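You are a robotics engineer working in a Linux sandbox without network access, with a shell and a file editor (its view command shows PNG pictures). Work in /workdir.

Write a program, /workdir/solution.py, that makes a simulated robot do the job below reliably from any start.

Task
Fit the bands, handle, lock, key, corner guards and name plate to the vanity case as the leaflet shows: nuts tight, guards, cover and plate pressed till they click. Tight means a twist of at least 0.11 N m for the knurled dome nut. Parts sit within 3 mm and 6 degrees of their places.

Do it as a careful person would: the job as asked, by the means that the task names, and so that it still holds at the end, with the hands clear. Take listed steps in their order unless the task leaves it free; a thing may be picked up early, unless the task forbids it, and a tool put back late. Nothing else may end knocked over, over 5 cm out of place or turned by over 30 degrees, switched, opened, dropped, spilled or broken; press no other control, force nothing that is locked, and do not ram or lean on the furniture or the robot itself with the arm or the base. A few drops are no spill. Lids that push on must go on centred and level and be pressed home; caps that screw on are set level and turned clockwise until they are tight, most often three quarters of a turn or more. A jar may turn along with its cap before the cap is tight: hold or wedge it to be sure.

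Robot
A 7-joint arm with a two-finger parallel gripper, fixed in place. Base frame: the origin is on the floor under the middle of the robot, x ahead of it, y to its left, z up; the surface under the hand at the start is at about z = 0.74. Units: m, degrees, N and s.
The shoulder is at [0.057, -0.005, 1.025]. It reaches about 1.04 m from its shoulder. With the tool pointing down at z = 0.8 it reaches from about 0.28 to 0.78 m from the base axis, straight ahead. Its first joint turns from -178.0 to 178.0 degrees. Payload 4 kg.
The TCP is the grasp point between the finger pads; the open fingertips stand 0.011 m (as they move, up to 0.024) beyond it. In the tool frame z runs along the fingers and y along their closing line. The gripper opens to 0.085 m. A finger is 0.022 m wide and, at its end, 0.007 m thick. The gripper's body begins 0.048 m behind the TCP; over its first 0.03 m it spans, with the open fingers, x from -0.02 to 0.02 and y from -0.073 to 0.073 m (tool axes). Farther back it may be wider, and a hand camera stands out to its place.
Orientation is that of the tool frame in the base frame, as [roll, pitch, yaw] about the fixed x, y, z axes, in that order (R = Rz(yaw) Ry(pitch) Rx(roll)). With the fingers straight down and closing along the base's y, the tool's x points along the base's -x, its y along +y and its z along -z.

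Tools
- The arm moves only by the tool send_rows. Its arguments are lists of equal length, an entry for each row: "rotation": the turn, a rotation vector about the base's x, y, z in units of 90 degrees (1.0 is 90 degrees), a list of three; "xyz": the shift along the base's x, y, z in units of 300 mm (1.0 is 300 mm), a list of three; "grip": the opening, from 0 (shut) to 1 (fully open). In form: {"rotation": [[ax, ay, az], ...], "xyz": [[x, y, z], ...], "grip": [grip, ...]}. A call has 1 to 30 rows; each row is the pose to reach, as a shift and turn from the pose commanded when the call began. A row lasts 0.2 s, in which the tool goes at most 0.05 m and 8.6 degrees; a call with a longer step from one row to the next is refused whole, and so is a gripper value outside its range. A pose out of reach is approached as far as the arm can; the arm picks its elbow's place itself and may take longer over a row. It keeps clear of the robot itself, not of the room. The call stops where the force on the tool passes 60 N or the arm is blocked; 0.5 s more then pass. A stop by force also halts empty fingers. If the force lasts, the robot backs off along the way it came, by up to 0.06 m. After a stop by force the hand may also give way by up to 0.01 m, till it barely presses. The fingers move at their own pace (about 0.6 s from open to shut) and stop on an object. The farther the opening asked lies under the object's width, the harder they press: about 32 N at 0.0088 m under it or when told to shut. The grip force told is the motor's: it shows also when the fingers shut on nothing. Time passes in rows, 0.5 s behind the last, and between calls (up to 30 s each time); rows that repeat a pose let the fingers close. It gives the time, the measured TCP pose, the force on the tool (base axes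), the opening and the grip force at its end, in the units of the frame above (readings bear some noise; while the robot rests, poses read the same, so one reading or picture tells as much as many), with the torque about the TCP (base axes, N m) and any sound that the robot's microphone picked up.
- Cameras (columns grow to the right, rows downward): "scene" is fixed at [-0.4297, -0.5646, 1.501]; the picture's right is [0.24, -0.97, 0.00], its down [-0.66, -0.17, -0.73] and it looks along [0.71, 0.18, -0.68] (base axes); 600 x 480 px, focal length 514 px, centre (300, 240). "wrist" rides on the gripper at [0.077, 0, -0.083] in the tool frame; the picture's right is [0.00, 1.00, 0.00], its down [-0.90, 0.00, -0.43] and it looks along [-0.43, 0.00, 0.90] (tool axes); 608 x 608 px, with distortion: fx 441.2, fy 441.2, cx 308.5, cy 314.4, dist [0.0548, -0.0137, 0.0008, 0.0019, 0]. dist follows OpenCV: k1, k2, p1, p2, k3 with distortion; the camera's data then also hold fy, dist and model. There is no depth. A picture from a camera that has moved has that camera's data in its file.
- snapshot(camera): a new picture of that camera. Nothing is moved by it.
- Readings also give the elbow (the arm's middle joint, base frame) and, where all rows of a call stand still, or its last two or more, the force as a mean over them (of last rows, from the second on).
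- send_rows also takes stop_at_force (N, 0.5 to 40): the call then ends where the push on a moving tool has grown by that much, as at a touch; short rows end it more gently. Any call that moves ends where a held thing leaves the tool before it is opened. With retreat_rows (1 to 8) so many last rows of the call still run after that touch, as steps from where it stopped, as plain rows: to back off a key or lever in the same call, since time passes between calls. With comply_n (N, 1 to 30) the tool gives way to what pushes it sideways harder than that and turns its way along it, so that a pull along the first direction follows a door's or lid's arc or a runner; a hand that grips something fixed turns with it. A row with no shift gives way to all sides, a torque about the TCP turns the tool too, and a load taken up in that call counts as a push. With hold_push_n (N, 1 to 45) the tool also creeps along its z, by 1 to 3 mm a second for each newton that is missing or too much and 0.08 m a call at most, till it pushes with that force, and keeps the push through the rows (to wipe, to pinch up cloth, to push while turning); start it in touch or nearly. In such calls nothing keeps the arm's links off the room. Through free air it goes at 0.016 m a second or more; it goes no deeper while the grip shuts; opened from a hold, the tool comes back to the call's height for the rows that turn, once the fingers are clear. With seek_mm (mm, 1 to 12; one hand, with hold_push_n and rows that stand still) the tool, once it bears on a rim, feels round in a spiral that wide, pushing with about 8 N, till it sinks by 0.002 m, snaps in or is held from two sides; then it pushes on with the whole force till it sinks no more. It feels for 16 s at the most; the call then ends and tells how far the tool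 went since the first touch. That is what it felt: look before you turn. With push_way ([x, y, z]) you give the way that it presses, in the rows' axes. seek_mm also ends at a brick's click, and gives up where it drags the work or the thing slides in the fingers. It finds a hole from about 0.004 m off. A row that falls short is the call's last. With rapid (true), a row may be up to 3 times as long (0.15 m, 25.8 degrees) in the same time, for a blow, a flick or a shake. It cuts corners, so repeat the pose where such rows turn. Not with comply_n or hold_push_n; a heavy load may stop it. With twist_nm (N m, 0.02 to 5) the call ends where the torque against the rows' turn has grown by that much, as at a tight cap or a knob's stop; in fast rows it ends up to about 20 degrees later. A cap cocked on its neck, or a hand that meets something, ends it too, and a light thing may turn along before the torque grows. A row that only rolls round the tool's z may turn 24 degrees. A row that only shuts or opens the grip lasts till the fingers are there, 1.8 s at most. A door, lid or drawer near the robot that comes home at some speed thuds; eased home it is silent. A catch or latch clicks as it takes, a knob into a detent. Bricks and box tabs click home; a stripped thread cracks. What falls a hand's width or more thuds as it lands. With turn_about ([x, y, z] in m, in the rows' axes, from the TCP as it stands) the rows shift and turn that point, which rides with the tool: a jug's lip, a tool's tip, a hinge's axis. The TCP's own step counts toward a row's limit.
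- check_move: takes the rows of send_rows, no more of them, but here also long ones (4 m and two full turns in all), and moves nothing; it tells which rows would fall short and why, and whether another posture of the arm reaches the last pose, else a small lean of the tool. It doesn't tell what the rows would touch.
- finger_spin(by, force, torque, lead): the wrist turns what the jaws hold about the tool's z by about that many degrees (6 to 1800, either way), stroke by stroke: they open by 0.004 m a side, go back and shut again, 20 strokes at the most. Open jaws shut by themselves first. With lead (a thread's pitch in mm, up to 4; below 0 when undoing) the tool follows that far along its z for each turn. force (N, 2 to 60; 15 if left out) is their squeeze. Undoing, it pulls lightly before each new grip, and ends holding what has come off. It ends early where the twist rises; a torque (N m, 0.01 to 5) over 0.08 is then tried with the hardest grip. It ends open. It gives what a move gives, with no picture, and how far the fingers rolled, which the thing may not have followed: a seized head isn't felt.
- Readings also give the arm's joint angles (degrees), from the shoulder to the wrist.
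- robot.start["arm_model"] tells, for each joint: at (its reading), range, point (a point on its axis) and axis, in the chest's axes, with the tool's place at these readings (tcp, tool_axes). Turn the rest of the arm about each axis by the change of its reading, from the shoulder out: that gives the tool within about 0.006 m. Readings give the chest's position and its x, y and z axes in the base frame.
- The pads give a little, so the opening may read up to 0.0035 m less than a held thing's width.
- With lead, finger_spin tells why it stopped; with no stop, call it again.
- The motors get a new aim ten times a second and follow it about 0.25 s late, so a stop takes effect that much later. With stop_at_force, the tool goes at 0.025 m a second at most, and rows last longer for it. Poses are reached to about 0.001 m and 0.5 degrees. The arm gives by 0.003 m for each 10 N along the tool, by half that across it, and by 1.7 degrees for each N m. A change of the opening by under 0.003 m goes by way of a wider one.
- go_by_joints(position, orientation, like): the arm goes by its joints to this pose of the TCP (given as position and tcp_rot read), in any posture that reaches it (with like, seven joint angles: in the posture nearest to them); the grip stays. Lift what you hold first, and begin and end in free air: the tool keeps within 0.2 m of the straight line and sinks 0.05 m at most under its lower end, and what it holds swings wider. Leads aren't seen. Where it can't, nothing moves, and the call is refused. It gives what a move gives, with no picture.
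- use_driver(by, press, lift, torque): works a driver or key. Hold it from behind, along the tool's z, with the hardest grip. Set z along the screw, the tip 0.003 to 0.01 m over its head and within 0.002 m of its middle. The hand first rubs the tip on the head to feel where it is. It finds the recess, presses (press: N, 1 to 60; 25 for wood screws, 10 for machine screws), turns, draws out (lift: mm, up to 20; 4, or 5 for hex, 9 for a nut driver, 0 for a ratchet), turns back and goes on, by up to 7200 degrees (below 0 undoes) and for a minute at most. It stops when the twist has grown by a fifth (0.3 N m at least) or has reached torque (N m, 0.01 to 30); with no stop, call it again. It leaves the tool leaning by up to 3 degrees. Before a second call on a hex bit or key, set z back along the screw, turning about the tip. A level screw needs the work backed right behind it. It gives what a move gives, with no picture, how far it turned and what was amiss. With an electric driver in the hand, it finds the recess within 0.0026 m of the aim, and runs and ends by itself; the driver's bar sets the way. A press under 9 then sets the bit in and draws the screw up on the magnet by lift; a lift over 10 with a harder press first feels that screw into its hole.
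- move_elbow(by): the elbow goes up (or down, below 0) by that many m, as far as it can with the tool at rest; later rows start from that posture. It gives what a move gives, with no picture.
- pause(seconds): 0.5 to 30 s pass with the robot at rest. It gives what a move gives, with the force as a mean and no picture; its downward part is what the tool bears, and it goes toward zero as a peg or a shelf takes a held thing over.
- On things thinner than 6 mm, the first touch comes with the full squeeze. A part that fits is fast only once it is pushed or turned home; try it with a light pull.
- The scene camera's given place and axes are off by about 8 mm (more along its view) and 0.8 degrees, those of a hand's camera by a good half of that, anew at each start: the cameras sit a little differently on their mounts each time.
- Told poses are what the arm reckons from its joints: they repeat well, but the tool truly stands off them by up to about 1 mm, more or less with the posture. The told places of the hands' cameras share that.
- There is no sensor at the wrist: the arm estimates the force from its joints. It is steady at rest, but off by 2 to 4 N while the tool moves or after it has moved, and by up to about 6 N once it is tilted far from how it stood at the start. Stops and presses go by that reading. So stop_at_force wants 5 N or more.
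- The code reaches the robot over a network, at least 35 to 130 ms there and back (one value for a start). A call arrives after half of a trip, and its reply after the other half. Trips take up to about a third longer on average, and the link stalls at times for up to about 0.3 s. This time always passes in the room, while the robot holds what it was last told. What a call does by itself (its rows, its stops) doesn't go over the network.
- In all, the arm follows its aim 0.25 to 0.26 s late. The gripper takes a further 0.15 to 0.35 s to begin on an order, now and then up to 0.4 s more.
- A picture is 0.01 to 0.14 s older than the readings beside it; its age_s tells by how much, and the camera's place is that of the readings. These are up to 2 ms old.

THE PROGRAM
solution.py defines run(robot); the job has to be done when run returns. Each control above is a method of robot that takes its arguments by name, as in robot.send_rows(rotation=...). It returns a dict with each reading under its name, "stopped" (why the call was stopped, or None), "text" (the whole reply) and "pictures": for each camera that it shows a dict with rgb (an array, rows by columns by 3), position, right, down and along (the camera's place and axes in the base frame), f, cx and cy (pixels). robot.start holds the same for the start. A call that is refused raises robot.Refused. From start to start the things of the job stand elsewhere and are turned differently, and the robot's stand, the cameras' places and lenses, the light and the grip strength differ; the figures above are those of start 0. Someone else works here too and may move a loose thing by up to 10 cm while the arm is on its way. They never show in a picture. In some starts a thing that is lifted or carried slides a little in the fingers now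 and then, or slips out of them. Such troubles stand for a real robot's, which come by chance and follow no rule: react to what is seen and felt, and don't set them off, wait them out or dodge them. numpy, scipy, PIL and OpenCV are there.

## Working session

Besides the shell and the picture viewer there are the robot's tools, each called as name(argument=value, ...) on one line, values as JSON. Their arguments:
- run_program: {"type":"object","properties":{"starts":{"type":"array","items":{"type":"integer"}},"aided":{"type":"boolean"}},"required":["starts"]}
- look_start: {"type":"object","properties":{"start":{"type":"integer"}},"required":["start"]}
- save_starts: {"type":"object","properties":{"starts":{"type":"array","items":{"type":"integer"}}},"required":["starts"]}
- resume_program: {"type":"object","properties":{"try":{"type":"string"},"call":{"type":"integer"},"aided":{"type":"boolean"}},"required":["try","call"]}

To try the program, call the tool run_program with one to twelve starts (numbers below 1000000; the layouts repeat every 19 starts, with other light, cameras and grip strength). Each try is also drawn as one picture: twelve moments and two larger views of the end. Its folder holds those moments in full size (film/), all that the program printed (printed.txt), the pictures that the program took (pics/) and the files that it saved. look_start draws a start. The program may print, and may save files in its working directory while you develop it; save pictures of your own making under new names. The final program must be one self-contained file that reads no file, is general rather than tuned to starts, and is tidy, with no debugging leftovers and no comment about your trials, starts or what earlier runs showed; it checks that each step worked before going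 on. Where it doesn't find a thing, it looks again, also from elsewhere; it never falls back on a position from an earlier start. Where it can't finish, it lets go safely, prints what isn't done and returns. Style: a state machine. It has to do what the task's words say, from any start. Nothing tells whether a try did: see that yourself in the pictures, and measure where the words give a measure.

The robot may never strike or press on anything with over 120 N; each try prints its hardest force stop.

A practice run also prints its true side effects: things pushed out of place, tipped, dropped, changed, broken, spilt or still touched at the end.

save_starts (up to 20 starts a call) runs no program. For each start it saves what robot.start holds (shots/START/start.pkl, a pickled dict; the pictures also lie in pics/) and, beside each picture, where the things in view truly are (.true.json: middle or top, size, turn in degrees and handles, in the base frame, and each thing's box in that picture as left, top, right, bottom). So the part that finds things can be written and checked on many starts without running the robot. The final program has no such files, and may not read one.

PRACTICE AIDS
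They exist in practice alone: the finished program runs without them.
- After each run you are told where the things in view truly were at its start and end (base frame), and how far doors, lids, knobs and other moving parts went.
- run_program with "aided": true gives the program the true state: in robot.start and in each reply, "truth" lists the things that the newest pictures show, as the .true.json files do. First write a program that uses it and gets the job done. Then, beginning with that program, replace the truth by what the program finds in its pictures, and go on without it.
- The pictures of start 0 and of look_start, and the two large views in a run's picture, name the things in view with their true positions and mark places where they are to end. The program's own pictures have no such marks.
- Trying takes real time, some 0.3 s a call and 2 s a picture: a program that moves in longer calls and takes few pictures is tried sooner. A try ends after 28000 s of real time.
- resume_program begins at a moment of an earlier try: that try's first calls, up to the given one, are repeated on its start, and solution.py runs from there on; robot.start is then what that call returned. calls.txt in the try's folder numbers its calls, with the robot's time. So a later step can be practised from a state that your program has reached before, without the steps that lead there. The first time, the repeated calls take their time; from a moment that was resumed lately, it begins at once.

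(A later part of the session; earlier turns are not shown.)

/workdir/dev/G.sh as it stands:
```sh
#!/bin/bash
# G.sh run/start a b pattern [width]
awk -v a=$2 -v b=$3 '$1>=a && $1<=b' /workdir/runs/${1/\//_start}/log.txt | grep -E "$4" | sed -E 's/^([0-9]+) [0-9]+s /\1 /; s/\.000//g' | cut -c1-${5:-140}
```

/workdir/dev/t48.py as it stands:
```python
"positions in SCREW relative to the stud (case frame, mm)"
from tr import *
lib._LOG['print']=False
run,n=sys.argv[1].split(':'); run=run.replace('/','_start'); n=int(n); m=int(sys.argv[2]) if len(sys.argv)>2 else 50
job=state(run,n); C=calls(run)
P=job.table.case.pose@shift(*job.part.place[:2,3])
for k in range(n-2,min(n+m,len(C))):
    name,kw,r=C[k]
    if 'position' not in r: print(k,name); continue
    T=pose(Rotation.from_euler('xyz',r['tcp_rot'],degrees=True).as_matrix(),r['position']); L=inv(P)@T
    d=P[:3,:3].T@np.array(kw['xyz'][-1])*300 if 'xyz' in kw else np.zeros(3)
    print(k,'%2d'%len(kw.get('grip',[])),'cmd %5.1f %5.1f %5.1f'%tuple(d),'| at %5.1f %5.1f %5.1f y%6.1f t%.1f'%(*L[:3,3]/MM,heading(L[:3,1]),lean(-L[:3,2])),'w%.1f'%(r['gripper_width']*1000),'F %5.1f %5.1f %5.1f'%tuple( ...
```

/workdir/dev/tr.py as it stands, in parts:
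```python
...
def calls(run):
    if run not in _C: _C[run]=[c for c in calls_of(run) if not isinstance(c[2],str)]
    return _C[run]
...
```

```bash
cd /workdir && cat > /tmp/a.py <<'EOF'
from tr import *
C=calls('025_start21')
print(C[699][2]['text']); print(C[700][2]['text'])
EOF
./py /tmp/a.py; dev/G.sh 025/21 700 716 'case|match|grasp|SETB|=='; ./py dev/t48.py 025/31:477 52; ./py dev/t48.py 025/32:671 14
```

```text
time: 1588.8
position: [0.4906, -0.4476, 0.8655]
tcp_rot: [179.9, 0.2, -14.1]
wrist_force: [1.6, -2.2, -0.3]
wrist_torque: [0.14, -0.26, -0.18]
gripper_width: 0.0227
grip_force: 0.1
joint angles: [-46.2, 51.3, -0.3, 59.7, 0.5, 69.1, 31.8]
elbow: [0.2831, -0.2412, 1.2881]
joints allow a turn about the tool's z of: [230.0, -160.0]
chest position: [0.0, -0.0001, 1.0249]
chest axes: [[1.0, 0.0, 0.0], [0.0, 1.0, 0.0], [0.0, 0.0, 1.0]]
time: 1593.5
position: [0.488, -0.4474, 0.865]
tcp_rot: [-179.9, 0.3, -50.7]
wrist_force: [1.0, -2.4, -1.8]
wrist_torque: [0.21, -0.1, 0.03]
gripper_width: 0.0179
grip_force: 35.5
joint angles: [-35.7, 52.4, 24.8, 60.7, -20.7, 71.2, 7.8]
elbow: [0.3277, -0.2001, 1.28]
joints allow a turn about the tool's z of: [200.0, -200.0]
chest position: [0.0, -0.0001, 1.0249]
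chest axes: [[1.0, 0.0, 0.0], [0.0, 1.0, 0.0], [0.0, 0.0, 1.0]]
stopped in row 12: the held thing left the tool; the commanded pose is now the measured one
700 SETBACK SCREW nut row 1 steps farther than a row can; nothing moved
700 == RECOVER nut
703 == CHOOSE nut
703 == INSPECT nut
708 match nut Fit(0.77 348 [487.8 -447.4 840.7 y140.2 t2.7])
708 == PLAN nut
708 grasp nut 18 [-0.0 -0.0 26.1 y150.0 t180.0] 30 0 0 [70.00 28.00 16.00 | 0.0 0.0 0.0] [491.5 -447.5 839.4 y136.0 t0.1]
708 == PICK nut
711 before grasp Fit(0.74 542 [487.8 -447.3 840.9 y140.1 t0.0]) (0.748 193.413)
713 at grasp [-0.09 -0.09 0.20 | 0.1 -0.0 0.1]
716 == SCREW nut
475 snapshot
476  1 cmd  -0.2  -0.3  -2.9 | at   0.0  -0.1  52.6 y  30.1 t0.0 w18.2 F   0.6   1.8   0.7  
477  8 cmd  -0.0   0.0 -15.0 | at  -0.1  -0.1  47.5 y  30.2 t0.1 w18.2 F   0.8   1.5   1.8 {'stop_at_force': 6} stopped in row 7: the force on the tool changed by
478 12 cmd   0.0   0.0   0.0 | at   0.1   0.0  47.3 y -30.2 t0.2 w18.2 F   1.4   1.7   3.1 {'hold_push_n': 4} 
479  1 cmd   0.0  -0.0   0.9 | at   0.1   0.0  47.3 y -30.0 t0.2 w18.2 F   1.5   2.3   0.4  
480  1 cmd   0.0   0.0   0.0 | at  -0.2   0.3  48.3 y -30.0 t0.2 w22.8 F   0.9   2.2   0.8  
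481  9 cmd  -0.1  -0.0  -0.0 | at  -0.1   0.7  47.6 y  30.3 t0.3 w22.8 F   0.9   0.4   0.7  
482 24 cmd   0.0   0.0   0.0 | at  -0.6   0.3  47.7 y  30.5 t0.2 w22.8 F  -1.3   2.5   0.8  
483  1 cmd   0.1  -0.7  -0.7 | at   0.2  -0.3  46.7 y  30.0 t0.2 w22.8 F  -1.5   2.3   0.9  
484 24 cmd   0.0   0.0   0.0 | at  -0.2  -0.1  47.2 y  30.4 t0.2 w22.8 F  -0.8   2.4   0.0  
485  1 cmd  -0.1   0.1  -0.3 | at  -0.3  -0.5  46.5 y  30.0 t0.3 w22.8 F  -0.6   3.3   1.0  
486 24 cmd   0.0   0.0   0.0 | at   0.3  -0.1  47.2 y  30.3 t0.5 w22.8 F  -2.0   2.0  -0.6  
487  1 cmd   0.1   0.2  -0.4 | at   0.2  -0.3  46.5 y  30.0 t0.5 w22.8 F  -1.6   1.2   0.8  
488 24 cmd   0.0   0.0   0.0 | at  -2.3   0.9  46.4 y  30.8 t0.5 w23.8 F  -2.3   2.1   2.1  
489  1 cmd  -0.1   0.1  -0.5 | at  -0.0  -0.3  46.5 y  30.1 t0.1 w23.8 F  -1.1   1.1   1.9  
490 24 cmd   0.0   0.0   0.0 | at  -2.4   0.8  45.7 y  30.6 t0.3 w22.8 F  -2.7   3.9   0.4  
491  1 cmd   0.0   0.1  -0.6 | at  -2.0   0.9  45.8 y  30.4 t0.3 w22.8 F  -2.1   2.6   1.6  
492 24 cmd   0.0   0.0   0.0 | at  -2.3   0.7  44.8 y  30.8 t0.3 w23.8 F  -0.1   2.6   0.0  
493  1 cmd   2.0  -0.9  -0.9 | at  -1.4   0.8  45.7 y  30.1 t0.6 w23.8 F  -0.4   4.7   0.3  
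494 24 cmd   0.0   0.0   0.0 | at  -1.8   0.3  44.0 y  30.2 t0.0 w22.8 F  -3.4   5.0  -2.6  
495  1 cmd   1.4  -0.8  -1.2 | at  -1.3   0.2  44.3 y  30.1 t0.1 w22.8 F  -4.9   6.2  -1.6  
496 24 cmd   0.0   0.0   0.0 | at  -0.8  -0.6  41.8 y  30.1 t0.4 w22.8 F  -5.0   7.4  -1.9  
497  1 cmd   0.6  -0.1  -0.3 | at  -0.5  -0.6  41.9 y  30.0 t0.2 w22.8 F  -6.3   6.5  -1.0  
498 24 cmd   0.0   0.0   0.0 | at  -0.5  -0.8  41.5 y  30.0 t0.7 w23.1 F  -4.8   3.7  -1.3  
499  1 cmd   0.5   0.6   1.8 | at   1.3  -0.3  43.0 y  29.8 t0.5 w23.1 F  -4.9   4.3  -1.8  
500 24 cmd   0.0   0.0   0.0 | at   1.3  -0.4  43.7 y  30.0 t0.6 w23.1 F  -4.2   5.1  -1.5  
501  1 cmd  -1.3   0.3   0.3 | at   1.6  -0.6  43.7 y  29.9 t0.1 w22.8 F  -3.0   6.1  -2.5  
502 24 cmd   0.0   0.0   0.0 | at   1.1  -0.4  44.7 y  30.4 t0.3 w22.8 F  -3.8   4.4   1.7  
503  1 cmd  -0.8   0.3  -0.6 | at   1.2  -0.3  44.7 y  30.2 t0.2 w22.8 F  -2.3   3.2   1.9  
504 24 cmd   0.0   0.0   0.0 | at   0.6  -0.5  44.3 y  30.4 t0.1 w22.8 F  -2.8   3.1  -0.9  
505  1 cmd  -1.2   0.3  -2.1 | at   1.0  -0.3  42.4 y  29.8 t0.1 w22.4 F  -2.0   3.9   1.8  
506 24 cmd   0.0   0.0   0.0 | at   0.9  -0.1  42.3 y  30.1 t0.3 w22.8 F  -0.4   1.3   0.1  
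507  1 cmd  -1.0   0.3  -1.8 | at  -0.5  -0.8  39.7 y  29.8 t0.2 w22.8 F   0.6   1.7   2.5  
508  1 cmd   0.0   0.0   0.0 | at  -1.2  -1.3  39.7 y  30.4 t0.2 w18.2 F  -0.5  -0.4   2.0  
509 11 cmd   0.0   0.0   0.0 | at  -0.5  -1.3  39.5 y -25.7 t0.1 w18.2 F  -0.8  -1.5   6.1 {'hold_push_n': 8} 
510  1 cmd   0.0  -0.0   1.8 | at  -0.5  -1.3  39.5 y -25.7 t0.0 w18.2 F  -1.6  -0.1   3.2  
511  1 cmd   0.0   0.0   0.0 | at  -0.5  -1.3  39.6 y -25.7 t0.0 w22.8 F   1.0   2.7  -1.3  
512  1 cmd   0.5   1.3   3.6 | at  -0.1   0.3  40.0 y -26.2 t0.0 w22.8 F   0.7   1.6  -0.0  
513  9 cmd   0.1  -0.3   0.6 | at   0.6   0.6  40.6 y  30.0 t0.3 w22.8 F  -1.6   1.8   0.0  
514  1 cmd   0.0   0.0   0.0 | at  -1.5  -1.0  40.5 y  30.2 t0.1 w17.5 F  -2.8  -0.1  -0.3  
515 11 cmd   0.0   0.0   0.0 | at  -0.6  -0.8  40.3 y -25.6 t0.1 w17.5 F   0.0  -1.1   9.0 {'hold_push_n': 8} 
516  1 cmd   0.0  -0.0   2.7 | at  -0.5  -0.8  40.3 y -25.8 t0.1 w17.5 F  -0.4   0.4   5.1  
517  1 cmd   0.0   0.0   0.0 | at  -0.5  -0.8  40.3 y -25.9 t0.1 w22.4 F   0.6   2.3   1.3  
518  1 cmd   0.6   0.8   2.8 | at   1.4   0.8  40.7 y -26.4 t0.1 w22.4 F   0.4   2.0   1.0  
519  9 cmd  -1.4  -0.8   1.9 | at  -0.9  -0.2  42.0 y  30.1 t0.6 w22.4 F   0.7   2.0   1.5  
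520 16 cmd   0.0   0.0   0.0 | at  -0.6   0.7  43.0 y  30.5 t0.2 w23.1 F   0.5   1.9  -0.4  
521  1 cmd   0.9   0.2  20.6 | at   0.1  -0.6  62.4 y  30.2 t0.3 w23.1 F  -0.7   1.0   0.5  
522  1 cmd   0.0   0.0   0.0 | at   0.5  -0.1  63.4 y  30.2 t0.4 w0.0 F   0.1   2.3   0.0  
523  6 cmd  -0.0   0.3 -11.9 | at   0.5  -0.3  54.0 y  30.2 t0.4 w0.0 F  -0.2   0.5   0.9 {'stop_at_force': 5} stopped in row 6: the force on the tool changed by
524  4 cmd   0.0   0.0   0.0 | at   0.5  -0.1  53.9 y  30.2 t0.3 w0.0 F  -0.0  -1.0   5.0 {'hold_push_n': 5} 
525  1 cmd   0.0  -0.0   1.5 | at   0.4  -0.1  53.9 y  30.2 t0.3 w0.0 F   0.0  -0.1   2.8  
526  2 cmd  -0.5   0.1  23.7 | at   0.0   0.2  74.9 y  29.6 t0.2 w0.0 F   0.1   1.2  -2.1  
527  1 cmd   0.0   0.0   0.0 | at   0.2   0.2  75.0 y  29.6 t0.2 w22.8 F   0.1   1.1  -2.5  
528  0 cmd   0.0   0.0   0.0 | at   0.2   0.2  75.0 y  29.6 t0.2 w22.8 F  -0.1   1.1  -2.4  
669 snapshot
670  1 cmd   0.0  -0.0  -2.7 | at   0.1   0.1  53.4 y  30.0 t0.2 w17.7 F   0.3  -0.4   0.5  
671  8 cmd  -0.0  -0.0 -15.0 | at  -0.2   0.3  48.0 y  30.0 t0.2 w17.7 F  -0.2   0.4  -1.5 {'stop_at_force': 6} stopped in row 5: the force on the tool changed by
672 12 cmd   0.0   0.0   0.0 | at  -0.3   0.3  47.8 y -29.9 t0.5 w17.7 F   0.7   0.3   2.7 {'hold_push_n': 4} 
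673  1 cmd   0.0  -0.0   0.8 | at  -0.2   0.2  47.8 y -30.0 t0.5 w17.7 F   0.5   0.2   3.2  
674  1 cmd   0.0   0.0   0.0 | at   0.5   1.0  47.2 y -29.9 t0.6 w22.8 F   1.3   0.6   2.4  
675  9 cmd   0.3  -0.3  -0.6 | at  -0.4   0.8  45.3 y  29.8 t0.1 w22.8 F  -0.5   2.4  -1.1  
676 24 cmd   0.0   0.0   0.0 | at  -0.2   0.9  45.4 y  30.5 t0.2 w22.8 F  -1.2   3.3  -1.5  
677  1 cmd   0.4  -0.8   1.5 | at  -0.3   0.6  45.8 y  30.4 t0.1 w22.4 F  -0.3   3.4  -3.1  
678 24 cmd   0.0   0.0   0.0 | at   0.1   0.9  47.0 y  30.7 t0.1 w22.8 F  -1.9   2.2  -0.8  
679  1 cmd   0.3  -0.6   0.6 | at   1.2  -2.2  47.6 y  30.0 t0.2 w22.8 F   0.5  -0.5  -0.0  
680 24 cmd   0.0   0.0   0.0 | at   2.0  -3.9  48.9 y  29.9 t0.3 w22.8 F   1.0  -1.5   1.0  
681  1 cmd  -1.2   2.2  -1.6 | at   0.4  -0.2  47.5 y  29.6 t0.3 w22.8 F   1.5  -0.8   2.1  
682 24 cmd   0.0   0.0   0.0 | at  -0.8   0.3  45.5 y  29.8 t0.2 w22.4 F   0.1   1.3  -1.3  
683  1 cmd  -0.4   0.2  -1.9 | at  -0.8   0.5  43.9 y  30.3 t0.2 w22.8 F   0.9   1.8  -0.8  
684 24 cmd   0.0   0.0   0.0 | at  -0.8   0.2  43.8 y  30.4 t0.3 w22.8 F   0.8   1.3  -1.5  
```

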